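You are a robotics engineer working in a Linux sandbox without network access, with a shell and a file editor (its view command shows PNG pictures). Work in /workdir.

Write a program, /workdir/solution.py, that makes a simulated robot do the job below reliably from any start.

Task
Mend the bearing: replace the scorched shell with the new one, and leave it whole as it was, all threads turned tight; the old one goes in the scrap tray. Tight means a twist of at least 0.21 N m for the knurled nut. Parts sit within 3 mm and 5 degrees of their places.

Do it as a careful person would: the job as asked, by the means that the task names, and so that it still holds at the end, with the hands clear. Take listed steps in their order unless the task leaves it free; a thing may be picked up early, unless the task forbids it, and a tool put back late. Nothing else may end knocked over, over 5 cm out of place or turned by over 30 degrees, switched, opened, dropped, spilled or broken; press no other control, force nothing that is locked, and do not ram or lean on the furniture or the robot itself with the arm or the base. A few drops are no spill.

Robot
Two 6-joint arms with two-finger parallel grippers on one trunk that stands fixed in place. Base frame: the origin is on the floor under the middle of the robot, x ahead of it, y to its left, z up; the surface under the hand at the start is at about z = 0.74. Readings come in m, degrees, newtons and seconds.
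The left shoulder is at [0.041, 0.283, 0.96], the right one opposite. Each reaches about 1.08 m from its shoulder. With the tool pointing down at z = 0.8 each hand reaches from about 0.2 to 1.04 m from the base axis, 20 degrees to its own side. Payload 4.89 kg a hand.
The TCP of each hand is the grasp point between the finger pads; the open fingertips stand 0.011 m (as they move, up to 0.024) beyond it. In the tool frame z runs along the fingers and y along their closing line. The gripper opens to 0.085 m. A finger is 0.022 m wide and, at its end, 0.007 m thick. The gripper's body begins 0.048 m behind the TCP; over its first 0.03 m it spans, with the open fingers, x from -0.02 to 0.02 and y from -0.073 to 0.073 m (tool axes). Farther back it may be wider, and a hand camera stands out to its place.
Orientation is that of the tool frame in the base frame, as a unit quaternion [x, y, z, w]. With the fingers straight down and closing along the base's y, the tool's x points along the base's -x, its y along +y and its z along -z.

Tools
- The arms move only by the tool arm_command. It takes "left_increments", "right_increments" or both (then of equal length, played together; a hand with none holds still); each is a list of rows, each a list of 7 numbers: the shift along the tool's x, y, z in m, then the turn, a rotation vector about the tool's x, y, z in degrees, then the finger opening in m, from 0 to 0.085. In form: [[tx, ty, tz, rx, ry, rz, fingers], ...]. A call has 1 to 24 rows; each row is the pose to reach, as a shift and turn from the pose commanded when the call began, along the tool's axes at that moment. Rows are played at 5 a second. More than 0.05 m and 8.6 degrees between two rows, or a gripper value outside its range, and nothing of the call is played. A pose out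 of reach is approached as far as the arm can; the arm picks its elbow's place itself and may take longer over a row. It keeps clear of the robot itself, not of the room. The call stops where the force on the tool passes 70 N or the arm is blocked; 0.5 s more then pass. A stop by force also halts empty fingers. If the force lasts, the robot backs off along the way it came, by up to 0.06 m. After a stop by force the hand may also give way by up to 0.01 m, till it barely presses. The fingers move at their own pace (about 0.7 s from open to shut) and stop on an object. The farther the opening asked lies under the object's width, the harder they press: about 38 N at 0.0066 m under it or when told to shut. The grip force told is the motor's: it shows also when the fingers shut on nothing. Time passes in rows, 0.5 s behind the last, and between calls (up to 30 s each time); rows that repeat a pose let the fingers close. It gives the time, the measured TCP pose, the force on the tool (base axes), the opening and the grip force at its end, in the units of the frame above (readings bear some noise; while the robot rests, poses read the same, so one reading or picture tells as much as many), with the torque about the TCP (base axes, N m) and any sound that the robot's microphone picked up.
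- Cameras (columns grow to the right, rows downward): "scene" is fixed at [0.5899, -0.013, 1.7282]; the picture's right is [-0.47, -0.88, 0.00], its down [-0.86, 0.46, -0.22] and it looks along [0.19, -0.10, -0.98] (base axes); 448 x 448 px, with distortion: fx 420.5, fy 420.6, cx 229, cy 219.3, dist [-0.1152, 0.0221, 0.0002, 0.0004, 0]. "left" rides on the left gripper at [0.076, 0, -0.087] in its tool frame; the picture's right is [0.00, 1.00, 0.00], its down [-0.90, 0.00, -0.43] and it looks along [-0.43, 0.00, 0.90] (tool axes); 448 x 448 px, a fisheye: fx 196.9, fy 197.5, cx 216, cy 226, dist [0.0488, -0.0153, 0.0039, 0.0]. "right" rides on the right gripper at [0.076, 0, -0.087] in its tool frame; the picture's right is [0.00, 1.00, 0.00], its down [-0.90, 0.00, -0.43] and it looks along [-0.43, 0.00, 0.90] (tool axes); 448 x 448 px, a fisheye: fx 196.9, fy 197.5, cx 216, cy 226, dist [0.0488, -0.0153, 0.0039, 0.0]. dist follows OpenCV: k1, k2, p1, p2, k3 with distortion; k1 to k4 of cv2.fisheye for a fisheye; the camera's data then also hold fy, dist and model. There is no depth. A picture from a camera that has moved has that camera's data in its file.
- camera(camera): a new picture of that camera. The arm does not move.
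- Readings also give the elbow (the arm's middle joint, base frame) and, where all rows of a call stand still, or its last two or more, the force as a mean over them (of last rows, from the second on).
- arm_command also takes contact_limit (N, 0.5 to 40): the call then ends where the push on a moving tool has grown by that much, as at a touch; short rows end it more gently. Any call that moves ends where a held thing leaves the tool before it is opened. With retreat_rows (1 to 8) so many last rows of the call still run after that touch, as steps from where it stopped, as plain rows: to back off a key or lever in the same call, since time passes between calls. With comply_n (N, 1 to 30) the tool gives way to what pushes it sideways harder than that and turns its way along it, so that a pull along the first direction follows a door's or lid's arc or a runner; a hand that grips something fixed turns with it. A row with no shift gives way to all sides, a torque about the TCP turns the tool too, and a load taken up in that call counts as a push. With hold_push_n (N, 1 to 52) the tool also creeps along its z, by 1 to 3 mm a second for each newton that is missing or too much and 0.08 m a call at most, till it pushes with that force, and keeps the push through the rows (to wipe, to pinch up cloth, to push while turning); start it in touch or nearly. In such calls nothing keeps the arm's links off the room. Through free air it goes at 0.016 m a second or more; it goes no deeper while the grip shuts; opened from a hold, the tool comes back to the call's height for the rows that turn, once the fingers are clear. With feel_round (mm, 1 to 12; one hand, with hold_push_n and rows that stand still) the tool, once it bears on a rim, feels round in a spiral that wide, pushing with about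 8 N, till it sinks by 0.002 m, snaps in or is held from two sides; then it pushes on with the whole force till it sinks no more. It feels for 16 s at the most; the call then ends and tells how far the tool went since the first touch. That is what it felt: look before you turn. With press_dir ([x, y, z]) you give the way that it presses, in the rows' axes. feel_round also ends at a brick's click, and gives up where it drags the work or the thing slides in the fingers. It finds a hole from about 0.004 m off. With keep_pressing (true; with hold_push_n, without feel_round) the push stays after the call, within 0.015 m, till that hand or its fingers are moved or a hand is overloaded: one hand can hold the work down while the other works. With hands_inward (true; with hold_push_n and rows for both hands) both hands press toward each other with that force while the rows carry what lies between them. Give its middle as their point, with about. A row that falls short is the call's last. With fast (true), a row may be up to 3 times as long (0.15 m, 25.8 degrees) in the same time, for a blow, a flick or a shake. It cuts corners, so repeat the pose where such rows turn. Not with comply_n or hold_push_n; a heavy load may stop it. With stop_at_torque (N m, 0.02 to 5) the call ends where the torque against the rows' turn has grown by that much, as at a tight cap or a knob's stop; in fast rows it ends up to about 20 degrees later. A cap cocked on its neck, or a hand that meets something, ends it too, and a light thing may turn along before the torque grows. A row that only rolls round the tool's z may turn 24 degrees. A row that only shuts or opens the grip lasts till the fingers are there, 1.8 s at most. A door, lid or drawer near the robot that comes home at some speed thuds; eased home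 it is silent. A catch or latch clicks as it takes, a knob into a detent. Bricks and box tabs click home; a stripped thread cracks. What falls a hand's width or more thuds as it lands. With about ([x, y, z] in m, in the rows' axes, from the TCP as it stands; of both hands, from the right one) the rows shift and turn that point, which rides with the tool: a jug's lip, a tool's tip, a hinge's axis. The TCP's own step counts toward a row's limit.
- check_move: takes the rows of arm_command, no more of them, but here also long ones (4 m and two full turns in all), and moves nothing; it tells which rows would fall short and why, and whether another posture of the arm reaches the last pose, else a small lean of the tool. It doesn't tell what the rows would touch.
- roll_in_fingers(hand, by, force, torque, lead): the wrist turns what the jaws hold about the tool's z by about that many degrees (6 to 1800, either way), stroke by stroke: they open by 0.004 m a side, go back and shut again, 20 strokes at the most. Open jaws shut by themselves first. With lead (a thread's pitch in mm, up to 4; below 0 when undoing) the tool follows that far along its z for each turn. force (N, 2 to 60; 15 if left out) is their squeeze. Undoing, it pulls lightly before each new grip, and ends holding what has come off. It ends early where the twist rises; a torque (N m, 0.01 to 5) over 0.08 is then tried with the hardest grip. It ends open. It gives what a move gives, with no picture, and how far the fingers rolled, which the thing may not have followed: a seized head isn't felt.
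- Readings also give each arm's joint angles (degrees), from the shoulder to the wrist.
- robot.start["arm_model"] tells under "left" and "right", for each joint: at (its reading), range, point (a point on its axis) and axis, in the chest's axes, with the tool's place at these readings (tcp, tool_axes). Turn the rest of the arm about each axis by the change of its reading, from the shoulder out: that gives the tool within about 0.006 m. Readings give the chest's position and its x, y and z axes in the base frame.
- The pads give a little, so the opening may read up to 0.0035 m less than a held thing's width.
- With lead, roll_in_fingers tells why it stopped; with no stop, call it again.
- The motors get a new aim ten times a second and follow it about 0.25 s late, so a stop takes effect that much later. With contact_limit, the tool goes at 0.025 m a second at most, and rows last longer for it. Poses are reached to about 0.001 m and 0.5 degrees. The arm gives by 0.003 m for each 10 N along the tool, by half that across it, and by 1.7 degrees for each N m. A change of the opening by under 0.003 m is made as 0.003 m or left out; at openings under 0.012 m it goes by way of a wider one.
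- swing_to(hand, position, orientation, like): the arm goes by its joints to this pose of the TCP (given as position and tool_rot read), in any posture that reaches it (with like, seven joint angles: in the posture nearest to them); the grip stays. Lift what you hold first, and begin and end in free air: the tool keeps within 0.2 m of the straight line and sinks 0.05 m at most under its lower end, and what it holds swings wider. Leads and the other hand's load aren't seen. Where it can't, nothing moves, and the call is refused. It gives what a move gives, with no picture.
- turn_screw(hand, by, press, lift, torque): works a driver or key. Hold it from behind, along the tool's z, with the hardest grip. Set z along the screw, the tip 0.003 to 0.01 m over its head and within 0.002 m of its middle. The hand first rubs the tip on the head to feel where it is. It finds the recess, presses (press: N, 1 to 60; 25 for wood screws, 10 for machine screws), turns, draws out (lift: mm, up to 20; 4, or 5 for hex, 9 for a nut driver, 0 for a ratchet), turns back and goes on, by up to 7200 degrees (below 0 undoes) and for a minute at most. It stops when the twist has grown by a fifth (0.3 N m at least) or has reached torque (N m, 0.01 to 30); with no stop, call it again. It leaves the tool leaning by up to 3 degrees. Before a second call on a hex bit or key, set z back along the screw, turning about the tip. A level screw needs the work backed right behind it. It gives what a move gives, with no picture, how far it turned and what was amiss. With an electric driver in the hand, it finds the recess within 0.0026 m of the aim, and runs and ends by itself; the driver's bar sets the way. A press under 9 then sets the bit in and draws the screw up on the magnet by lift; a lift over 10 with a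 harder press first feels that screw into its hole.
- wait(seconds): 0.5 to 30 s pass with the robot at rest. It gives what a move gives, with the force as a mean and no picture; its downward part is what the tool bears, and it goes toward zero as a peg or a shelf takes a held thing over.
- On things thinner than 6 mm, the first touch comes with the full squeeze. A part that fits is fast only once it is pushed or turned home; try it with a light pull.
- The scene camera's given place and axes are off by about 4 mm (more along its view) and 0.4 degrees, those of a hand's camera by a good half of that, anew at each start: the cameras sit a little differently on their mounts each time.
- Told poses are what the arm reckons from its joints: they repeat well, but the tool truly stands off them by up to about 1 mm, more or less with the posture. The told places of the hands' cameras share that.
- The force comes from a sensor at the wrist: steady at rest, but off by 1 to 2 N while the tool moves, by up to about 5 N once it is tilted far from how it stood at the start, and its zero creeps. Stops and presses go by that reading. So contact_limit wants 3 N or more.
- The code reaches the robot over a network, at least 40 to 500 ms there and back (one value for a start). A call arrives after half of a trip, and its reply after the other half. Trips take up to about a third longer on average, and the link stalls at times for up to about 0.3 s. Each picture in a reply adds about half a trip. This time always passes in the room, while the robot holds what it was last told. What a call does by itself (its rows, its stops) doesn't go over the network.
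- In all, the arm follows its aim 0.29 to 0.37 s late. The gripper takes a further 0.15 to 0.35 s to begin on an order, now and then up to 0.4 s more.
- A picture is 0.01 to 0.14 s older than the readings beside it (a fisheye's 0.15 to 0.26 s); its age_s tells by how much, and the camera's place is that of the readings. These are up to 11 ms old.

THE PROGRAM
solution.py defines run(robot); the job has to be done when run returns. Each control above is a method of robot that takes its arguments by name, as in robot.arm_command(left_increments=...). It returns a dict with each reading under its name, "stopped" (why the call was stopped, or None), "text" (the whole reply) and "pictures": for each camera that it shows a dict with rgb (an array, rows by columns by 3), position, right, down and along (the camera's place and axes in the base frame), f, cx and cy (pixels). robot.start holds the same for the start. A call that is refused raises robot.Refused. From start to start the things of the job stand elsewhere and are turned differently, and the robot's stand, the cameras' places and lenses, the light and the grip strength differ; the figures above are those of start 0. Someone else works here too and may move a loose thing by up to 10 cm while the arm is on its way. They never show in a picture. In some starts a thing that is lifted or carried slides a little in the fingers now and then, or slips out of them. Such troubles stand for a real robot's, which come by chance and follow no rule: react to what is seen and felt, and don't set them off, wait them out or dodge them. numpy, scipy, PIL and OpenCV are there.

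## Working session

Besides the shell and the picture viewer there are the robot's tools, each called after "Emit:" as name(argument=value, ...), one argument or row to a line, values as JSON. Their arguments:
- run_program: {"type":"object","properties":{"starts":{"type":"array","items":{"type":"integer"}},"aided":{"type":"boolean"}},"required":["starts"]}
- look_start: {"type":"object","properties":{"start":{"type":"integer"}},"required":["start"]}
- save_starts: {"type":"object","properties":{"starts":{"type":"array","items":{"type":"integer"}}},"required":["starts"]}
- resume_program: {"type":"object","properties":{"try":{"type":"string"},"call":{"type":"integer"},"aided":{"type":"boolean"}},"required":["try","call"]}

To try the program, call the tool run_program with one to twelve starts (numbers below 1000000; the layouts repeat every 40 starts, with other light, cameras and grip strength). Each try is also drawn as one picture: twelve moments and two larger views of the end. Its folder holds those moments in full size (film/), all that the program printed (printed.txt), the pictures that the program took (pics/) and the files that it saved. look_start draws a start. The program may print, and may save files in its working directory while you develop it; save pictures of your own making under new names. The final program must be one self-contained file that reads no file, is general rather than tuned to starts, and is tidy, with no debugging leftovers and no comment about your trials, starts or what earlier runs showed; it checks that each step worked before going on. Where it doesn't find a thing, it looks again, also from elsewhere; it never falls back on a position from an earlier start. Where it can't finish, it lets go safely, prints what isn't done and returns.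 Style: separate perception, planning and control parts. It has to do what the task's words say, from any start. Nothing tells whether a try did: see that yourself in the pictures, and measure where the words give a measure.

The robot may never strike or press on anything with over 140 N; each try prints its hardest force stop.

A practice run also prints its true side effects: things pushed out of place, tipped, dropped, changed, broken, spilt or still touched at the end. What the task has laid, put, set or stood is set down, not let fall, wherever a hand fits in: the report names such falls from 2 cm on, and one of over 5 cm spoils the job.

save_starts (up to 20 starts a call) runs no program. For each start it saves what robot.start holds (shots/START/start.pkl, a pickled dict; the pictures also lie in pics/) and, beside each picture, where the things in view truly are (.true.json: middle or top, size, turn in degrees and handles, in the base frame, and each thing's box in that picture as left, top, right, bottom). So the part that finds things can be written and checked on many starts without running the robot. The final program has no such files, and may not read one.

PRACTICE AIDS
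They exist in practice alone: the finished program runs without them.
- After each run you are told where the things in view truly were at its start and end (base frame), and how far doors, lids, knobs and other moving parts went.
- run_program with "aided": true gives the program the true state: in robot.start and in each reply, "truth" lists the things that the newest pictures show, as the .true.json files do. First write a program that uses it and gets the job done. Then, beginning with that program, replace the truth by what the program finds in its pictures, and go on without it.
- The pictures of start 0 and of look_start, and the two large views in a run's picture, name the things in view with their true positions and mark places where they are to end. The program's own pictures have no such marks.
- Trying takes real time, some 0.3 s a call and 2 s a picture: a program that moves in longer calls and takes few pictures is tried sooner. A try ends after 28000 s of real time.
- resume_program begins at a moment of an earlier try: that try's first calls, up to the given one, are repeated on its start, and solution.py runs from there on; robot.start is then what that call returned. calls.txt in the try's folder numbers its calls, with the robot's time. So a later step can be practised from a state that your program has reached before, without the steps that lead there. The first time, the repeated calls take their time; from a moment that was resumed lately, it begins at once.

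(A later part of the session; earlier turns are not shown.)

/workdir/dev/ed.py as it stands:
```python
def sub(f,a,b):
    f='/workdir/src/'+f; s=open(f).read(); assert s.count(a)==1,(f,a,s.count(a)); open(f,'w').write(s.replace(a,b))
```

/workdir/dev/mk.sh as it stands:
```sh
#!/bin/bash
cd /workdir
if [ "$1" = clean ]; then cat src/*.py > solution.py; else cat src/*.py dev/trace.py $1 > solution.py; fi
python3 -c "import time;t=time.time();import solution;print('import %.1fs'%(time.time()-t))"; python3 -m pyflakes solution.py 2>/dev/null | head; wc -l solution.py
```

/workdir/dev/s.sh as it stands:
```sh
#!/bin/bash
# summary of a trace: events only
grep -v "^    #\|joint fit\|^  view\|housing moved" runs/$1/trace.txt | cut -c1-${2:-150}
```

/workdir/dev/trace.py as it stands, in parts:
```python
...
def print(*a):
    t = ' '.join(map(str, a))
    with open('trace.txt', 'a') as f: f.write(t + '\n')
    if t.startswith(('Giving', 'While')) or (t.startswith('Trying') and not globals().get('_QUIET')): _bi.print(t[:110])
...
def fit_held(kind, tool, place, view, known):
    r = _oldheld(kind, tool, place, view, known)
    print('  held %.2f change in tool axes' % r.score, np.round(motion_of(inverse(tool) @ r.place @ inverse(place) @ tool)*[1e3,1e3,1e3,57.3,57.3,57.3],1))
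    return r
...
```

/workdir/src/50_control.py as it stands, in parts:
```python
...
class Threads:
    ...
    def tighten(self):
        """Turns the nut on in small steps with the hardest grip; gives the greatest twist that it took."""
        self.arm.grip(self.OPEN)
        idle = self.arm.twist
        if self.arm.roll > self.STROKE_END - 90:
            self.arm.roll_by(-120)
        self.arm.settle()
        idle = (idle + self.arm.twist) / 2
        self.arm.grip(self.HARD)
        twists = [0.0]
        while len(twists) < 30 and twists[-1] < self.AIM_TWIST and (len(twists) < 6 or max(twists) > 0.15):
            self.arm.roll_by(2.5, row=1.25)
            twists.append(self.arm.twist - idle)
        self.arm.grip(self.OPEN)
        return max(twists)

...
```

```bash
cd /workdir; cat > /tmp/e11.py <<'EOF'
exec(open('/workdir/dev/ed.py').read())
sub('50_control.py','while len(twists) < 30 and twists[-1] < self.AIM_TWIST and (len(twists) < 6 or max(twists) > 0.15):','while twists[-1] < self.AIM_TWIST and len(twists) <= (36 if max(twists) > 0.12 else 18):')
EOF
python3 /tmp/e11.py; grep -l "l180" runs/013_*/trace.txt; for s in 72 74 75 66 71 69; do echo == $s; grep -v "joint fit\|  view" runs/013_start$s/trace.txt | grep -m1 -B5 -A6 "^Trying" | cut -c1-175 | sed 's/stopped in row/STOP/'; done
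```

```text
runs/013_start69/trace.txt
== 72
== 74
    #97 222.2 l n14 [809.6 32.7 850.7] h147.0 l0.1 j6 165 F[0.2, -0.7, -0.4] Mz-0.01 w27.9 g22   
    #98 224.1 l n5 [809.5 32.8 857.9] h147.0 l0.1 j6 165 F[0.2, 0.1, -0.6] Mz-0.02 w27.9 g22 {'contact': 4.0}  
    #99 225.6 l n1 [809.5 32.8 857.6] h147.0 l0.1 j6 165 F[0.2, 0.1, -0.4] Mz-0.02 w27.5 g44   
    #100 226.7 l n1 [809.4 32.7 864.7] h147.0 l0.2 j6 165 F[0.1, 0.1, 0.1] Mz-0.04 w26.9 g1   
    #101 229.0 l n6 [805.7 33.3 864.9] h146.0 l0.2 j6 164 F[1.2, 0.3, 1.1] Mz-0.02 w19.5 g0  STOP 1 (left hand): the held thing left the tool; the commanded pose is 
Trying again: the second nut slipped out of the fingers.
    #102 230.1 l n1 [805.8 33.5 888.9] h146.0 l0.2 j6 164 F[0.0, 0.5, -0.2] Mz0.00 w19.5 g0   
    #103 231.8 l n4 [785.9 68.3 889.0] h120.0 l0.4 j6 136 F[0.5, 0.1, 0.5] Mz-0.01 w85.3 g0   
  sighting second nut 0.77F mid [808.7, 34.8, 831.2] h1 l15  next ['0.56'] (2.1s)
    #106 238.9 l n12 [808.0 32.9 888.1] h26.1 l0.2 j6 44 F[-0.2, 0.5, 0.2] Mz-0.03 w85.3 g0   
    #107 242.0 l n11 [828.4 0.0 888.8] h-59.9 l0.1 j6 -40 F[-0.2, 0.8, 0.4] Mz-0.02 w85.3 g0   
  sighting second nut 0.66F mid [810.2, 32.3, 833.1] h4 l6  next ['0.43'] (4.1s)
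== 75
== 66
  transfer left cap cost 0.8 w13 take [899.7 126.5 795.8] h-0.8 l0.0 put [809.7 -9.4 786.1] h89.9 l0.1 (0.1s)
    #181 398.4 l n12 [899.5 126.9 840.7] h-1.0 l0.2 j6 10 F[0.3, 0.0, -0.8] Mz-0.01 w26.0 g0   
    #182 401.0 l n9 [900.0 126.8 795.4] h-0.9 l0.2 j6 10 F[-0.3, -0.1, -0.2] Mz0.00 w26.0 g0 {'contact': 5.0}  
    #183 402.5 l n1 [900.1 126.5 795.6] h-0.9 l0.2 j6 10 F[-0.7, 0.0, 0.6] Mz0.03 w12.9 g36   
    #184 404.5 l n5 [899.4 126.5 845.6] h-0.9 l0.1 j6 10 F[-0.3, -0.3, -0.7] Mz0.01 w3.9 g0  STOP 5 (left hand): the held thing left the tool; the commanded pose is 
Trying again: the cap slipped out of the fingers.
    #185 405.5 l n1 [899.9 126.6 868.4] h-0.9 l0.2 j6 10 F[0.4, 0.1, -1.0] Mz-0.02 w3.9 g0   
    #186 407.9 l n8 [918.9 161.7 870.5] h60.1 l0.1 j6 68 F[-0.1, -1.5, -0.6] Mz0.00 w85.1 g0   
  sighting cap 0.90L mid [900.1, 127.3, 762.6] h89 l0  next ['0.35'] (1.3s)
  transfer left cap cost 0.8 w13 take [900.1 127.3 795.8] h-0.8 l0.0 put [809.7 -9.4 786.1] h89.9 l0.1 (0.1s)
    #189 413.1 l n8 [900.6 126.9 840.8] h-0.8 l0.2 j6 10 F[-0.4, -0.5, -0.3] Mz-0.02 w25.5 g0   
    #190 415.9 l n10 [900.0 127.1 795.3] h-0.7 l0.2 j6 10 F[0.3, -0.3, 0.0] Mz-0.01 w25.5 g0 {'contact': 5.0}  
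== 71
    #246 582.2 l n2 [705.0 -8.7 812.1] h-23.3 l0.1 j6 0 F[-0.4, -0.6, 0.2] Mz-0.01 w41.2 g0   
    #247 585.0 l n9 [705.2 -9.1 767.2] h-23.3 l0.1 j6 0 F[-0.5, -0.6, -0.6] Mz0.01 w41.2 g0 {'contact': 5.0}  
    #248 586.6 l n1 [705.2 -9.1 767.4] h-23.3 l0.1 j6 0 F[-0.2, -0.5, -0.4] Mz0.00 w20.4 g0   
    #249 588.4 l n1 [705.2 -9.1 767.4] h-23.3 l0.1 j6 0 F[-0.3, -0.8, -0.6] Mz0.00 w41.2 g0   
    #250 590.1 l n4 [705.2 -8.9 812.3] h-23.3 l0.1 j6 0 F[0.0, -0.7, -1.0] Mz-0.01 w41.2 g0   
Trying again: the fingers did not shut on the second nut.
    #251 591.7 l n2 [705.2 -8.8 867.0] h-23.3 l0.1 j6 0 F[-0.3, -0.5, -1.0] Mz-0.01 w41.2 g0   
    #252 593.7 l n2 [740.0 -28.5 870.5] h-29.5 l0.4 j6 -6 F[-0.8, -1.0, -1.1] Mz-0.01 w84.8 g0   
  sighting second nut 0.84L mid [736.5, 56.4, 748.7] h-9 l0  next ['0.66'] (3.1s)
    #255 600.6 l n4 [757.0 22.0 870.6] h-60.3 l0.2 j6 -40 F[0.0, -1.0, -0.7] Mz0.00 w84.8 g0   
  sighting second nut 0.81L mid [736.5, 56.4, 748.7] h-8 l0  next ['0.51'] (4.2s)
  transfer left second nut cost 0.8 w28 take [736.5 56.4 767.1] h-53.0 l0.0 put [810.0 32.8 823.6] h-15.2 l0.2 (2.1s)
== 69
    #98 211.0 l n14 [810.3 82.6 850.8] h150.0 l0.1 j6 165 F[-0.8, -0.8, 0.6] Mz-0.01 w28.1 g16   
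    #99 212.9 l n5 [810.0 82.6 857.8] h150.0 l0.1 j6 165 F[-0.2, -0.3, -0.5] Mz-0.02 w28.1 g17 {'contact': 4.0}  
    #100 214.0 l n1 [810.0 82.6 857.6] h150.0 l0.1 j6 165 F[-0.3, -0.3, -0.3] Mz-0.02 w28.1 g41   
    #101 215.0 l n1 [809.9 82.7 864.3] h150.0 l0.1 j6 165 F[-0.2, 0.4, -0.1] Mz-0.02 w28.1 g41   
    #102 218.6 l n6 [705.1 101.3 864.8] h104.7 l0.2 j6 120 F[-0.2, 0.1, 0.8] Mz-0.01 w17.3 g0  STOP 6 (left hand): the held thing left the tool; the commanded pose i
Trying again: the second nut slipped out of the fingers.
    #103 220.2 l n1 [704.8 101.4 888.4] h104.8 l0.2 j6 120 F[-0.6, 0.4, 0.2] Mz-0.02 w20.5 g0   
    #104 222.0 l n2 [685.2 136.1 888.3] h119.9 l0.3 j6 133 F[-0.2, -0.5, 0.6] Mz-0.01 w85.3 g0   
  sighting second nut 0.92L mid [735.2, 61.7, 748.8] h-178 l180  next ['0.88'] (3.7s)
    #107 228.5 l n3 [735.1 61.4 888.9] h119.9 l0.3 j6 138 F[-0.3, -0.1, 0.4] Mz0.00 w85.3 g0   
  sighting second nut 0.70L mid [735.4, 61.9, 748.8] h176 l180  next ['0.67'] (8.9s)
Done: unscrew the second nut.
```

```bash
cd /workdir; rm -rf src_v3; cp -r src src_v3; dev/mk.sh dev/drop.py
```

```text
import 4.6s
2088 solution.py
```

Emit:
run_program(
  starts=[20,22,23,26,27,29,31,32,37,39],
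  aided=true,
)

```text
start 20: the program ran to its end; ended at 1204 s after 469 calls; force stops 0; side effects: none; picture: runs/014_start20/film.png
truly, at the start (base frame, m): new shell middle [0.788, -0.295, 0.754], turned -62.0 degrees; bearing cap middle [0.81, -0.01, 0.808], turned -90.0 degrees; knurled nut middle [0.81, 0.032, 0.824], turned -90.0 degrees; knurled nut middle [0.81, -0.052, 0.824], turned -90.0 degrees; scorched shell middle [0.81, -0.01, 0.8], turned -90.0 degrees; scrap tray top [0.78, 0.175, 0.744], turned -90.0 degrees; parts board middle [0.752, -0.206, 0.747], turned -105.0 degrees; scrap tray middle [0.78, 0.175, 0.756], turned -90.0 degrees
truly, at the end (base frame, m): new shell middle [0.811, -0.01, 0.8], turned 90.0 degrees; bearing cap middle [0.81, -0.01, 0.808], turned -90.0 degrees; knurled nut middle [0.81, 0.032, 0.824], turned 154.0 degrees; knurled nut middle [0.81, -0.052, 0.824], turned -142.0 degrees; scorched shell middle [0.779, 0.175, 0.758], turned -90.0 degrees; scrap tray top [0.78, 0.175, 0.744], turned -90.0 degrees; parts board middle [0.752, -0.206, 0.747], turned -105.0 degrees

start 22: the program ran to its end; ended at 1236 s after 507 calls; force stops 0; side effects: bar nut is still touched; picture: runs/014_start22/film.png
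truly, at the start (base frame, m): new shell middle [0.745, -0.071, 0.754], turned 127.0 degrees; bearing cap middle [0.81, -0.01, 0.808], turned -90.0 degrees; knurled nut middle [0.81, 0.032, 0.824], turned -90.0 degrees; knurled nut middle [0.81, -0.052, 0.824], turned -90.0 degrees; scorched shell middle [0.81, -0.01, 0.8], turned -90.0 degrees; scrap tray top [0.78, 0.175, 0.744], turned -90.0 degrees; parts board middle [0.77, -0.175, 0.747], turned -90.0 degrees; scrap tray middle [0.78, 0.175, 0.756], turned -90.0 degrees
truly, at the end (base frame, m): new shell middle [0.811, -0.01, 0.8], turned -90.0 degrees; bearing cap middle [0.81, -0.01, 0.808], turned -90.0 degrees; knurled nut middle [0.705, -0.009, 0.748], turned -115.0 degrees; knurled nut middle [0.105, -0.041, 0.148], turned -141.0 degrees; scorched shell middle [0.78, 0.175, 0.758], turned -90.0 degrees; scrap tray top [0.78, 0.175, 0.744], turned -90.0 degrees
Giving up: the first nut was not found. Not done: screw the first nut on tight; screw the second nut on tight;

start 23: the program ran to its end; ended at 1078 s after 488 calls; force stops 0; side effects: none; picture: runs/014_start23/film.png
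truly, at the start (base frame, m): new shell middle [0.71, -0.004, 0.754], turned 88.0 degrees; bearing cap middle [0.81, -0.01, 0.808], turned -90.0 degrees; knurled nut middle [0.81, 0.032, 0.824], turned -90.0 degrees; knurled nut middle [0.81, -0.052, 0.824], turned -90.0 degrees; scorched shell middle [0.81, -0.01, 0.8], turned -90.0 degrees; scrap tray top [0.78, 0.175, 0.744], turned -90.0 degrees; scrap tray middle [0.78, 0.175, 0.756], turned -90.0 degrees; parts board middle [0.77, -0.175, 0.747], turned -90.0 degrees
truly, at the end (base frame, m): new shell middle [0.81, -0.01, 0.8], turned -90.0 degrees; bearing cap middle [0.809, -0.01, 0.808], turned -90.0 degrees; knurled nut middle [0.81, 0.032, 0.824], turned -119.0 degrees; knurled nut middle [0.81, -0.052, 0.824], turned 64.0 degrees; scorched shell middle [0.78, 0.178, 0.766], turned 30.0 degrees; scrap tray top [0.78, 0.175, 0.744], turned -90.0 degrees

start 26: the program ran to its end; ended at 911 s after 337 calls; force stops 0; side effects: none; picture: runs/014_start26/film.png
truly, at the start (base frame, m): new shell middle [0.754, -0.252, 0.761], turned 107.0 degrees; bearing cap middle [0.81, -0.01, 0.808], turned -90.0 degrees; knurled nut middle [0.81, 0.032, 0.824], turned -90.0 degrees; knurled nut middle [0.81, -0.052, 0.824], turned -90.0 degrees; scorched shell middle [0.81, -0.01, 0.8], turned -90.0 degrees; scrap tray top [0.78, 0.175, 0.744], turned -90.0 degrees; parts board middle [0.754, -0.172, 0.747], turned -103.0 degrees; scrap tray middle [0.78, 0.175, 0.756], turned -90.0 degrees
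truly, at the end (base frame, m): new shell middle [0.81, -0.01, 0.8], turned 90.0 degrees; bearing cap middle [0.877, 0.022, 0.759], turned -57.0 degrees; knurled nut middle [0.737, 0.092, 0.748], turned -3.0 degrees; knurled nut middle [0.705, 0.05, 0.748], turned 29.0 degrees; scorched shell middle [0.779, 0.179, 0.758], turned -92.0 degrees; scrap tray top [0.78, 0.179, 0.744], turned -92.0 degrees
Giving up: it failed too often. Not done: put the cap on; screw the first nut on tight; screw the second nut o

start 27: the program ran to its end; ended at 1297 s after 554 calls; force stops 0; side effects: none; picture: runs/014_start27/film.png
truly, at the start (base frame, m): new shell middle [0.725, 0.006, 0.754], turned -117.0 degrees; bearing cap middle [0.81, 0.09, 0.808], turned -90.0 degrees; knurled nut middle [0.81, 0.132, 0.824], turned -90.0 degrees; knurled nut middle [0.81, 0.048, 0.824], turned -90.0 degrees; scorched shell middle [0.81, 0.09, 0.8], turned -90.0 degrees; scrap tray top [0.78, 0.275, 0.744], turned -90.0 degrees; scrap tray middle [0.78, 0.275, 0.756], turned -90.0 degrees; parts board middle [0.77, -0.075, 0.747], turned -90.0 degrees
truly, at the end (base frame, m): new shell middle [0.81, 0.091, 0.8], turned -90.0 degrees; bearing cap middle [0.81, 0.091, 0.808], turned -90.0 degrees; knurled nut middle [0.81, 0.132, 0.824], turned 24.0 degrees; knurled nut middle [0.81, 0.048, 0.824], turned 128.0 degrees; scorched shell middle [0.781, 0.275, 0.758], turned -90.0 degrees; scrap tray top [0.78, 0.275, 0.744], turned -90.0 degrees; scrap tray middle [0.78, 0.275, 0.756], turned -90.0 degrees

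start 29: the program ran to its end; ended at 911 s after 434 calls; force stops 0; side effects: none; picture: runs/014_start29/film.png
truly, at the start (base frame, m): new shell middle [0.665, -0.155, 0.754], turned -16.0 degrees; bearing cap middle [0.81, 0.04, 0.808], turned -90.0 degrees; knurled nut middle [0.81, 0.082, 0.824], turned -90.0 degrees; knurled nut middle [0.81, -0.002, 0.824], turned -90.0 degrees; scorched shell middle [0.81, 0.04, 0.8], turned -90.0 degrees; scrap tray top [0.78, 0.225, 0.744], turned -90.0 degrees; parts board middle [0.702, -0.07, 0.747], turned -75.0 degrees; scrap tray middle [0.78, 0.225, 0.756], turned -90.0 degrees
truly, at the end (base frame, m): new shell middle [0.81, 0.04, 0.8], turned 90.0 degrees; bearing cap middle [0.81, 0.04, 0.808], turned -90.0 degrees; knurled nut middle [0.81, 0.082, 0.824], turned 27.0 degrees; knurled nut middle [0.81, -0.002, 0.824], turned -30.0 degrees; scorched shell middle [0.78, 0.225, 0.758], turned -90.0 degrees; scrap tray top [0.78, 0.225, 0.744], turned -90.0 degrees; scrap tray middle [0.78, 0.225, 0.756], turned -90.0 degrees

start 31: the program ran to its end; ended at 1439 s after 548 calls; force stops 0; side effects: none; picture: runs/014_start31/film.png
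truly, at the start (base frame, m): new shell middle [0.737, -0.091, 0.762], turned 95.0 degrees; bearing cap middle [0.81, -0.01, 0.808], turned -90.0 degrees; knurled nut middle [0.81, 0.032, 0.824], turned -90.0 degrees; knurled nut middle [0.81, -0.052, 0.824], turned -90.0 degrees; scorched shell middle [0.81, -0.01, 0.8], turned -90.0 degrees; scrap tray top [0.78, 0.175, 0.744], turned -90.0 degrees; parts board middle [0.722, -0.135, 0.747], turned -108.0 degrees
truly, at the end (base frame, m): new shell middle [0.81, -0.01, 0.8], turned 90.0 degrees; bearing cap middle [0.81, -0.01, 0.808], turned -90.0 degrees; knurled nut middle [0.81, 0.032, 0.824], turned 11.0 degrees; knurled nut middle [0.81, -0.052, 0.824], turned -127.0 degrees; scorched shell middle [0.781, 0.175, 0.758], turned -90.0 degrees; scrap tray top [0.78, 0.175, 0.744], turned -90.0 degrees

start 32: the program ran to its end; ended at 1031 s after 436 calls; force stops 0; side effects: none; picture: runs/014_start32/film.png
truly, at the start (base frame, m): new shell middle [0.715, 0.037, 0.754], turned -123.0 degrees; bearing cap middle [0.81, -0.01, 0.808], turned -90.0 degrees; knurled nut middle [0.81, 0.032, 0.824], turned -90.0 degrees; knurled nut middle [0.81, -0.052, 0.824], turned -90.0 degrees; scorched shell middle [0.81, -0.01, 0.8], turned -90.0 degrees; scrap tray top [0.78, 0.175, 0.744], turned -90.0 degrees; scrap tray middle [0.78, 0.175, 0.756], turned -90.0 degrees; parts board middle [0.77, -0.175, 0.747], turned -90.0 degrees
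truly, at the end (base frame, m): new shell middle [0.81, -0.01, 0.8], turned 90.0 degrees; bearing cap middle [0.81, -0.01, 0.808], turned -90.0 degrees; knurled nut middle [0.81, 0.032, 0.824], turned 69.0 degrees; knurled nut middle [0.81, -0.052, 0.824], turned -72.0 degrees; scorched shell middle [0.78, 0.175, 0.758], turned -89.0 degrees; scrap tray top [0.78, 0.175, 0.744], turned -90.0 degrees

start 37: the program ran to its end; ended at 1497 s after 557 calls; force stops 0; side effects: none; picture: runs/014_start37/film.png
truly, at the start (base frame, m): new shell middle [0.69, -0.062, 0.754], turned -166.0 degrees; bearing cap middle [0.81, -0.01, 0.808], turned -90.0 degrees; knurled nut middle [0.81, 0.032, 0.824], turned -90.0 degrees; knurled nut middle [0.81, -0.052, 0.824], turned -90.0 degrees; scorched shell middle [0.81, -0.01, 0.8], turned -90.0 degrees; scrap tray top [0.78, 0.175, 0.744], turned -90.0 degrees; parts board middle [0.77, -0.175, 0.747], turned -90.0 degrees; scrap tray middle [0.78, 0.175, 0.756], turned -90.0 degrees
truly, at the end (base frame, m): new shell middle [0.811, -0.01, 0.8], turned -90.0 degrees; bearing cap middle [0.81, -0.01, 0.808], turned -90.0 degrees; knurled nut middle [0.81, 0.032, 0.824], turned 141.0 degrees; knurled nut middle [0.81, -0.052, 0.824], turned -40.0 degrees; scorched shell middle [0.781, 0.176, 0.758], turned -60.0 degrees; scrap tray top [0.781, 0.175, 0.744], turned -90.0 degrees

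start 39: the program ran to its end; ended at 682 s after 275 calls; force stops 0; side effects: bar nut on the floor; picture: runs/014_start39/film.png
truly, at the start (base frame, m): new shell middle [0.693, -0.117, 0.768], turned -23.0 degrees; bearing cap middle [0.81, -0.01, 0.808], turned -90.0 degrees; knurled nut middle [0.81, 0.032, 0.824], turned -90.0 degrees; knurled nut middle [0.81, -0.052, 0.824], turned -90.0 degrees; scorched shell middle [0.81, -0.01, 0.8], turned -90.0 degrees; scrap tray top [0.78, 0.175, 0.744], turned -90.0 degrees; parts board middle [0.709, -0.16, 0.747], turned -88.0 degrees; scrap tray middle [0.78, 0.175, 0.756], turned -90.0 degrees
truly, at the end (base frame, m): new shell middle [0.693, -0.117, 0.768], turned -23.0 degrees; bearing cap middle [0.81, -0.01, 0.808], turned -90.0 degrees; knurled nut middle [0.196, -2.046, 0.014], turned -84.0 degrees; knurled nut middle [0.706, 0.051, 0.748], turned 60.0 degrees; scorched shell middle [0.81, -0.01, 0.8], turned -90.0 degrees; scrap tray top [0.78, 0.175, 0.744], turned -90.0 degrees; parts board middle [0.709, -0.16, 0.747], turned -88.0 degrees
Giving up: the second nut was not found. Not done: unscrew the second nut; take the cap off; put the scorched
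```

```bash
cd /workdir; cat > dev/dr.py <<'EOF'
import sys,re,glob,ast
import numpy as np
for run in sorted(glob.glob(f'runs/{sys.argv[1]}_*')):
    L=open(f'{run}/trace.txt').read().split('\n')
    for i,l in enumerate(L):
        m=re.match(r'DROP (.*) \[(\S+) (\S+) (\S+)\] h\S+ l(\S+)',l)
        if not m or sys.argv[2] not in m[1]: continue
        p=np.array([float(x) for x in m.groups()[1:4]])
        n=0;res=None;tr=[]
        for q in L[i+1:]:
            if q.startswith(('Done','Giving','DROP')): break
            if 'sighting '+m[1] in q:
                n+=1
                if res is None: res=re.findall(r"'(\[[^']*t\d+)'",q)
            if q.startswith('Trying') and 'slipped' not in q: tr.append(q[14:50])
        print(run[5:],m[1][:6],p.round().astype(int),res,'looks',n,q[:12],tr)
EOF
python3 dev/dr.py 014 nut | cut -c1-200; dev/s.sh 014_start26 170 | sed -n '/Done: seat the new/,$p' | uniq -w40 | head -24
```

```text
014_start20 first  [808 -51 837] ['[0.81, 0.032, 0.824] y-90 t0', '[0.753, -0.117, 0.748] y137 t180'] looks 2 Done: unscre []
014_start20 second [742  45 838] ['[0.755, 0.054, 0.754] y128 t90', '[0.753, -0.117, 0.748] y137 t180'] looks 4 Done: unscre []
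014_start20 first  [723 -50 854] ['[0.755, 0.054, 0.754] y128 t90', '[0.719, -0.12, 0.748] y134 t180'] looks 5 Done: screw  []
014_start20 second [748  50 813] ['[0.737, 0.038, 0.748] y109 t0', '[0.81, -0.052, 0.824] y-141 t0'] looks 1 Done: screw  []
014_start22 first  [810 -51 836] ['[0.81, 0.032, 0.824] y-90 t0', '[0.81, -0.052, 0.832] y64 t0'] looks 2 Done: unscre []
014_start22 second [811  33 834] ['[0.81, 0.032, 0.832] y60 t0', '[0.706, 0.051, 0.748] y29 t0'] looks 3 Done: unscre []
014_start22 first  [779 -20 839] [] looks 40 Giving up: t ['the first nut does not show in the f']
014_start23 second [809  32 835] ['[0.81, 0.032, 0.832] y62 t0', '[0.705, -0.086, 0.748] y58 t0'] looks 2 Done: unscre []
014_start23 first  [731 -77 838] ['[0.69, 0.08, 0.748] y-24 t0', '[0.732, -0.077, 0.748] y60 t0'] looks 2 Done: screw  []
014_start23 second [712  70 838] ['[0.696, 0.072, 0.748] y-23 t0', '[0.81, -0.052, 0.824] y65 t0'] looks 1 Done: screw  []
014_start26 first  [810 -52 835] ['[0.81, 0.032, 0.824] y-90 t0', '[0.81, -0.052, 0.832] y64 t0'] looks 5 Done: unscre ['the left arm was stopped.']
014_start26 second [781   5 841] ['[0.737, 0.092, 0.748] y-3 t0', '[0.705, 0.05, 0.748] y29 t0'] looks 2 Done: unscre []
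014_start27 first  [809  49 836] ['[0.81, 0.132, 0.824] y-90 t0', '[0.751, 0.066, 0.748] y108 t0'] looks 2 Done: unscre []
014_start27 second [789 137 837] ['[0.724, 0.15, 0.748] y45 t0', '[0.751, 0.066, 0.748] y108 t0'] looks 3 Done: unscre []
014_start27 first  [752  67 820] ['[0.724, 0.15, 0.748] y45 t0', '[0.763, -0.02, 0.754] y-176 t74'] looks 11 Done: screw  ['the first nut has turned in the fing', 'the first nut has turned in the fing
014_start27 second [723 149 785] ['[0.723, 0.149, 0.748] y52 t0', '[0.81, 0.048, 0.824] y130 t0'] looks 1 Done: screw  []
014_start29 first  [811  -3 836] ['[0.81, 0.082, 0.824] y-90 t0', '[0.81, -0.002, 0.832] y67 t0'] looks 2 Done: unscre []
014_start29 first  [797  10 841] ['[0.9, 0.129, 0.748] y61 t0', '[0.797, 0.012, 0.824] y35 t0'] looks 3 Done: screw  ['the first nut does not show in the f']
014_start29 second [900 130 781] ['[0.903, 0.128, 0.748] y72 t0', '[0.81, -0.002, 0.824] y-29 t0'] looks 1 Done: screw  []
014_start31 first  [746  12 841] ['[0.81, 0.032, 0.824] y-90 t0', '[0.73, 0.052, 0.748] y-48 t180'] looks 2 Done: unscre []
014_start31 second [812  33 836] ['[0.81, 0.032, 0.832] y61 t0', '[0.73, 0.052, 0.748] y-48 t180'] looks 2 Done: unscre []
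014_start31 first  [711  54 854] ['[0.69, -0.01, 0.748] y51 t0', '[0.716, 0.03, 0.748] y-59 t180'] looks 6 Done: screw  []
014_start31 second [734   6 839] ['[0.743, 0.015, 0.752] y47 t44', '[0.81, -0.052, 0.824] y-127 t0'] looks 19 Done: screw  ['the second nut does not show in the ', 'there is no way to take the second 
014_start32 first  [779 -56 837] ['[0.81, 0.032, 0.824] y-90 t0', '[0.701, -0.01, 0.748] y106 t0'] looks 2 Done: unscre []
014_start32 first  [757 -31 839] ['[0.705, -0.084, 0.748] y50 t0', '[0.796, -0.12, 0.752] y82 t45'] looks 5 Done: screw  []
014_start32 second [706 -84 789] ['[0.721, -0.081, 0.748] y56 t0', '[0.81, -0.052, 0.824] y-70 t0'] looks 1 Done: screw  []
014_start37 first  [809 -53 837] ['[0.81, 0.032, 0.824] y-90 t0', '[0.81, -0.052, 0.832] y67 t0'] looks 2 Done: unscre []
014_start37 second [729  63 851] ['[0.777, 0.082, 0.748] y70 t180', '[0.81, -0.052, 0.824] y-39 t0'] looks 9 Done: screw  []
014_start39 second [743   0 837] ['[0.196, -2.046, 0.014] y-84 t84', '[0.706, 0.051, 0.748] y60 t0'] looks 31 Giving up: t []
Done: seat the new shell.
  sighting cap 0.99L mid [900.2, 125.2, 762.8] h90 l0 ['[0.901, 0.125, 0.762] y-90 t0'] next ['0.29'] (1.7s)
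  transfer left cap cost 0.8 w13 take [900.2 125.2 795.9] h-0.3 l0.0 put [809.6 -9.5 786.3] h90.2 l0.1 (0.1s)
DROP cap [841.6 38.8 838.7] h89.8 l0.3
Trying again: the cap slipped out of the fingers.
  sighting cap 0.75F mid [877.4, 22.1, 757.6] h123 l118 ['[0.877, 0.022, 0.759] y-57 t119'] next ['0.44'] (4.8s)
  sighting cap 0.73F mid [877.1, 22.3, 758.2] h123 l118 ['[0.877, 0.022, 0.759] y-57 t119'] next ['0.56'] (6.6s)
  transfer left cap None (0.0s)
  transfer right cap None (0.0s)
  transfer left cap None (0.0s)
  transfer right cap None (0.0s)
  transfer left cap None (0.0s)
  transfer right cap None (0.0s)
  transfer left cap None (0.0s)
  transfer right cap None (0.0s)
Trying again: there is no way to take the cap where it lies.
  sighting cap 0.70F mid [877.1, 22.6, 758.1] h123 l118 ['[0.877, 0.022, 0.759] y-57 t119'] next ['0.56'] (4.7s)
  sighting cap 0.67F mid [876.8, 22.6, 758.9] h123 l118 ['[0.877, 0.022, 0.759] y-57 t119'] next ['0.53'] (7.8s)
  transfer left cap None (0.0s)
  transfer right cap None (0.0s)
  transfer left cap None (0.0s)
  transfer right cap None (0.0s)
  transfer left cap None (0.0s)
  transfer right cap None (0.0s)
```

```bash
cd /workdir; f() { sed "s/'\[0.81, [-0-9.]*, 0.824\] y[-0-9]* t0',* *//; s/'\[0.724, 0.15, 0.748\] y45 t0', //; s/sighting [a-z]* nut/S/; s/change in tool axes//" | grep -v "None (0"; }; grep -B4 -A1 "was stopped" runs/014_start26/trace.txt | cut -c1-230; dev/s.sh 014_start27 200 | sed -n '/Done: put the cap on/,/Done: screw the first/p' | f | cut -c1-125; dev/s.sh 014_start31 200 | sed -n '/Done: screw the first/,/Done: screw the second/p' | f | cut -c1-125
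```

```text
    #59 132.7 l n1 [809.8 -51.5 862.3] h141.6 l0.0 j6 165 F[0.0, 0.2, -1.2] Mz0.01 w27.6 g34   
DROP first nut [809.8 -51.5 835.4] h111.6 l0.0
    #60 134.2 l n1 [809.8 -51.5 862.2] h141.6 l0.0 j6 165 F[0.2, 0.3, -1.2] Mz0.02 w36.4 g0   
    #61 136.7 l n1 [808.9 -52.0 864.8] h141.5 l0.2 j6 165 F[0.4, 0.0, 0.2] Mz0.01 w19.2 g0  stopped in row 1 (left hand): the held thing left the tool; the commanded pose is now the measured o 
Trying again: the left arm was stopped.
    #62 141.3 l n18 [549.7 380.2 1100.1] h0.0 l0.6 j6 -11 F[-0.2, 0.2, -0.7] Mz0.00 w19.2 g0   
Done: put the cap on.
  S 0.75L mid [752.4, 66.3, 748.7] h-7 l0 ['[0.751, 0.066, 0.748] y108 t0'] next ['0.63'] (3.2s)
  transfer left first nut cost 1.6 w28 take [744.4 60.0 768.9] h38.4 l30.0 put [900.9 181.1 740.2] h-15.0 l0.0 (16.5s)
DROP first nut [751.7 66.7 819.7] h113.2 l0.2
Trying again: the first nut slipped out of the fingers.
  S 0.66F mid [765.4, -19.1, 752.5] h-29 l73 ['[0.763, -0.02, 0.754] y-176 t74'] next ['0.46'] (6.2s)
  S 0.63F mid [764.7, -19.0, 753.3] h-32 l75 ['[0.763, -0.02, 0.754] y-176 t74'] next ['0.49'] (5.5s)
  S 0.62F mid [764.7, -19.4, 754.7] h-24 l74 ['[0.763, -0.02, 0.754] y-176 t74'] next ['0.51'] (4.7s)
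  transfer left first nut cost 1.6 w28 take [766.7 -19.0 777.8] h-16.4 l2.8 put [903.9 186.2 746.2] h21.2 l44.0 (4.3s)
  S 0.73L mid [903.6, 180.7, 752.3] h19 l44 ['[0.902, 0.18, 0.752] y88 t45'] next ['0.54'] (5.6s)
  S 0.69L mid [902.9, 181.1, 752.3] h38 l44 ['[0.902, 0.18, 0.752] y88 t45'] next ['0.49'] (7.5s)
  transfer left first nut cost 1.6 w28 take [901.3 174.4 771.6] h76.3 l1.0 put [900.9 181.1 740.2] h30.0 l0.0 (4.0s)
  S 0.89L mid [902.0, 180.7, 748.7] h37 l0 ['[0.901, 0.18, 0.748] y90 t0'] next ['0.49'] (2.8s)
  transfer left first nut cost 0.8 w28 take [902.0 180.7 767.1] h51.5 l0.0 put [810.9 49.1 823.7] h30.0 l0.0 (1.9s)
  held 0.67  [  2.8  -0.1   4.   -0.4 -31.6   0. ]
Trying again: the first nut has turned in the fingers.
  S 0.88L mid [898.8, 168.4, 748.7] h-7 l0 ['[0.897, 0.168, 0.748] y114 t0'] next ['0.58'] (2.8s)
  transfer left first nut cost 0.8 w28 take [898.8 168.4 767.1] h53.3 l0.0 put [810.9 49.1 823.7] h45.0 l0.0 (1.8s)
  held 0.63  [  3.1  -0.4   4.   -0.8 -31.3   0.1]
Trying again: the first nut has turned in the fingers.
  S 0.89L mid [895.9, 170.2, 748.7] h8 l0 ['[0.895, 0.169, 0.748] y120 t0'] next ['0.60'] (3.1s)
  transfer left first nut cost 0.8 w28 take [895.9 170.2 767.1] h52.9 l0.0 put [810.9 49.1 823.7] h45.0 l0.0 (2.1s)
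  held 0.67  [  1.7  -0.2   5.1  -0.7 -31.4   0. ]
Trying again: the first nut has turned in the fingers.
  S 0.94L mid [900.4, 169.8, 748.7] h6 l0 ['[0.899, 0.169, 0.748] y145 t0'] next ['0.57'] (3.0s)
  transfer left first nut cost 0.8 w28 take [900.4 169.8 767.1] h51.4 l0.0 put [810.9 49.1 823.7] h75.0 l0.0 (2.0s)
  held 0.68  [  2.3  -0.2   4.   -0.5 -31.8   0.1]
Trying again: the first nut has turned in the fingers.
  S 0.87L mid [899.1, 168.8, 748.7] h-8 l0 ['[0.898, 0.168, 0.748] y169 t0'] next ['0.55'] (3.2s)
  transfer left first nut cost 0.8 w28 take [899.1 168.8 767.1] h51.6 l0.0 put [810.9 49.1 823.7] h105.0 l0.0 (1.9s)
  held 0.67  [  1.9  -0.5   5.   -1.  -31.8   0.2]
Trying again: the first nut has turned in the fingers.
  S 0.95L mid [895.7, 172.5, 748.7] h9 l0 ['[0.895, 0.172, 0.748] y176 t0'] next ['0.59'] (3.1s)
  transfer left first nut cost 0.8 w28 take [895.7 172.5 767.1] h53.6 l0.0 put [810.9 49.1 823.7] h105.0 l0.0 (2.0s)
  held 0.64  [-0.3 -0.2  0.2 -0.  -0.1 -0. ]
  tighten 0.37 (0.0s)
  run down 6.08 turns (0.2s)
Done: screw the first nut on tight.
Done: screw the first nut on tight.
  S 0.90L mid [689.7, -8.9, 748.4] h9 l0 ['[0.69, -0.01, 0.748] y51 t0', ] next ['0.51'] (5.0s)
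  transfer left second nut cost 0.8 w28 take [689.7 -8.9 766.8] h-36.4 l0.0 put [809.9 32.6 823.4] h-90.2 l0.1 (2.4s)
DROP second nut [733.9 5.6 838.9] h-81.6 l0.2
  held 0.22  [-3.6 -0.2 -2.4  0.1  7.   0.1]
Trying again: the second nut does not show in the fingers as it should.
  S 0.36L mid [741.4, 13.1, 753.7] h32 l90 ['[0.743, 0.015, 0.752] y47 t44', ] next ['0.30'] (11.3s)
  S 0.37L mid [742.7, 15.5, 752.1] h10 l44 ['[0.743, 0.015, 0.752] y47 t44', ] next ['0.33'] (8.7s)
  S 0.52L mid [745.6, 15.9, 748.4] h178 l180 ['[0.743, 0.015, 0.752] y47 t44', ] next ['0.52'] (4.7s)
  S 0.51L mid [742.4, 14.9, 752.1] h22 l44 ['[0.743, 0.015, 0.752] y47 t44', ] next ['0.45'] (7.8s)
  transfer left second nut None (2.5s)
  transfer right second nut None (1.6s)
  transfer left second nut None (7.0s)
  transfer right second nut None (4.5s)
  transfer left second nut None (6.9s)
  transfer right second nut None (4.6s)
  transfer left second nut None (4.1s)
  transfer right second nut None (3.2s)
Trying again: there is no way to take the second nut where it lies.
  S 0.64L mid [743.8, 14.1, 752.1] h33 l44 ['[0.743, 0.015, 0.752] y47 t44', ] next ['0.52'] (11.5s)
  S 0.57L mid [743.4, 14.5, 752.1] h30 l44 ['[0.743, 0.015, 0.752] y47 t44', ] next ['0.41'] (9.6s)
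  S 0.63L mid [742.8, 14.2, 752.1] h-72 l44 ['[0.743, 0.015, 0.752] y47 t44', ] next ['0.47'] (5.0s)
  transfer left second nut None (2.7s)
  transfer right second nut None (1.4s)
  transfer left second nut None (6.8s)
  transfer right second nut None (4.4s)
  transfer left second nut None (6.2s)
  transfer right second nut None (2.6s)
  transfer left second nut None (3.5s)
  transfer right second nut None (2.3s)
Trying again: there is no way to take the second nut where it lies.
  S 0.65L mid [743.4, 13.9, 752.1] h35 l44 ['[0.743, 0.015, 0.752] y47 t44', ] next ['0.62'] (6.0s)
  S 0.52L mid [743.3, 14.5, 752.1] h32 l44 ['[0.743, 0.015, 0.752] y47 t44', ] next ['0.49'] (11.8s)
  S 0.51L mid [743.2, 15.1, 752.1] h31 l44 ['[0.743, 0.015, 0.752] y47 t44', ] next ['0.37'] (8.1s)
  S 0.55L mid [742.9, 15.0, 752.1] h-73 l44 ['[0.743, 0.015, 0.752] y47 t44', ] next ['0.41'] (11.5s)
  transfer left second nut None (2.6s)
  transfer right second nut None (1.3s)
  transfer left second nut None (6.4s)
  transfer right second nut None (3.9s)
  transfer left second nut None (6.5s)
  transfer right second nut None (3.9s)
  transfer left second nut None (3.8s)
  transfer right second nut None (2.6s)
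Trying again: there is no way to take the second nut where it lies.
  S 0.44L mid [743.3, 14.6, 752.1] h-73 l44 ['[0.743, 0.015, 0.752] y47 t44', ] next ['0.35'] (9.1s)
  S 0.53L mid [742.0, 14.5, 752.1] h-83 l44 ['[0.743, 0.015, 0.752] y47 t44', ] next ['0.37'] (10.6s)
  S 0.48L mid [744.8, 14.3, 752.1] h-75 l44 ['[0.743, 0.015, 0.752] y47 t44', ] next ['0.39'] (9.0s)
  S 0.60L mid [742.3, 15.7, 752.1] h8 l44 ['[0.743, 0.015, 0.752] y47 t44', ] next ['0.59'] (7.9s)
  transfer left second nut None (2.1s)
  transfer right second nut None (1.5s)
  transfer left second nut cost 1.7 w28 take [733.0 19.8 771.5] h179.8 l19.8 put [698.9 50.6 745.9] h-79.1 l44.0 (10.1s)
  S 0.62L mid [704.8, 50.3, 752.1] h-81 l44 ['[0.706, 0.05, 0.752] y54 t45', ] next ['0.56'] (5.9s)
  S 0.62L mid [705.0, 50.5, 752.1] h-79 l44 ['[0.706, 0.05, 0.752] y54 t45', ] next ['0.42'] (12.1s)
  S 0.64L mid [705.7, 50.2, 752.1] h8 l44 ['[0.706, 0.05, 0.752] y54 t45', ] next ['0.44'] (7.5s)
  transfer left second nut cost 1.6 w28 take [710.0 50.9 774.3] h8.3 l1.0 put [704.8 50.6 739.9] h-30.0 l0.0 (6.3s)
  S 0.89L mid [704.9, 52.0, 748.4] h-35 l0 ['[0.705, 0.051, 0.748] y87 t0', ] next ['0.52'] (4.6s)
  transfer left second nut cost 0.8 w28 take [704.9 52.0 766.8] h85.0 l0.0 put [809.9 32.6 823.4] h-60.2 l0.1 (2.2s)
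  held 0.61  [-0.9  0.5  0.3 -0.1  2.6 -0. ]
  tighten 0.42 (0.0s)
  run down 6.14 turns (0.2s)
Done: screw the second nut on tight.
```

```bash
cd /workdir; ls; ls dev; wc -l src/*.py; cat dev/mk.sh
```

```text
dev
pics
runs
shots
solution.py
src
src_v1
src_v2
src_v3
start0
view
arm0.py
b1.py
b2.py
base.py
c1.py
c2.py
c3.py
col.py
dims.pkl
dims2.pkl
dr.py
drop.py
e1.py
e2.py
e3.py
e4.py
e5.py
e6.py
ed.py
f1.py
f2.py
g1.py
g2.py
g3.py
g4.py
m1.py
m2.py
m3.py
mk.sh
models_param.py
mont.py
n1.py
n2.py
n3.py
n4.py
n5.py
p1.py
p2.py
r1.py
r2.py
s.sh
t1.py
t2.py
t3.py
tab.py
th.py
trace.py
v1.py
xlib.py
    16 src/00_head.py
   245 src/10_geom.py
   102 src/20_models.py
   106 src/25_kinds.py
   263 src/30_fit.py
   264 src/35_find.py
   282 src/40_plan.py
   305 src/50_control.py
   395 src/60_job.py
  1978 total
#!/bin/bash
cd /workdir
if [ "$1" = clean ]; then cat src/*.py > solution.py; else cat src/*.py dev/trace.py $1 > solution.py; fi
python3 -c "import time;t=time.time();import solution;print('import %.1fs'%(time.time()-t))"; python3 -m pyflakes solution.py 2>/dev/null | head; wc -l solution.py
```

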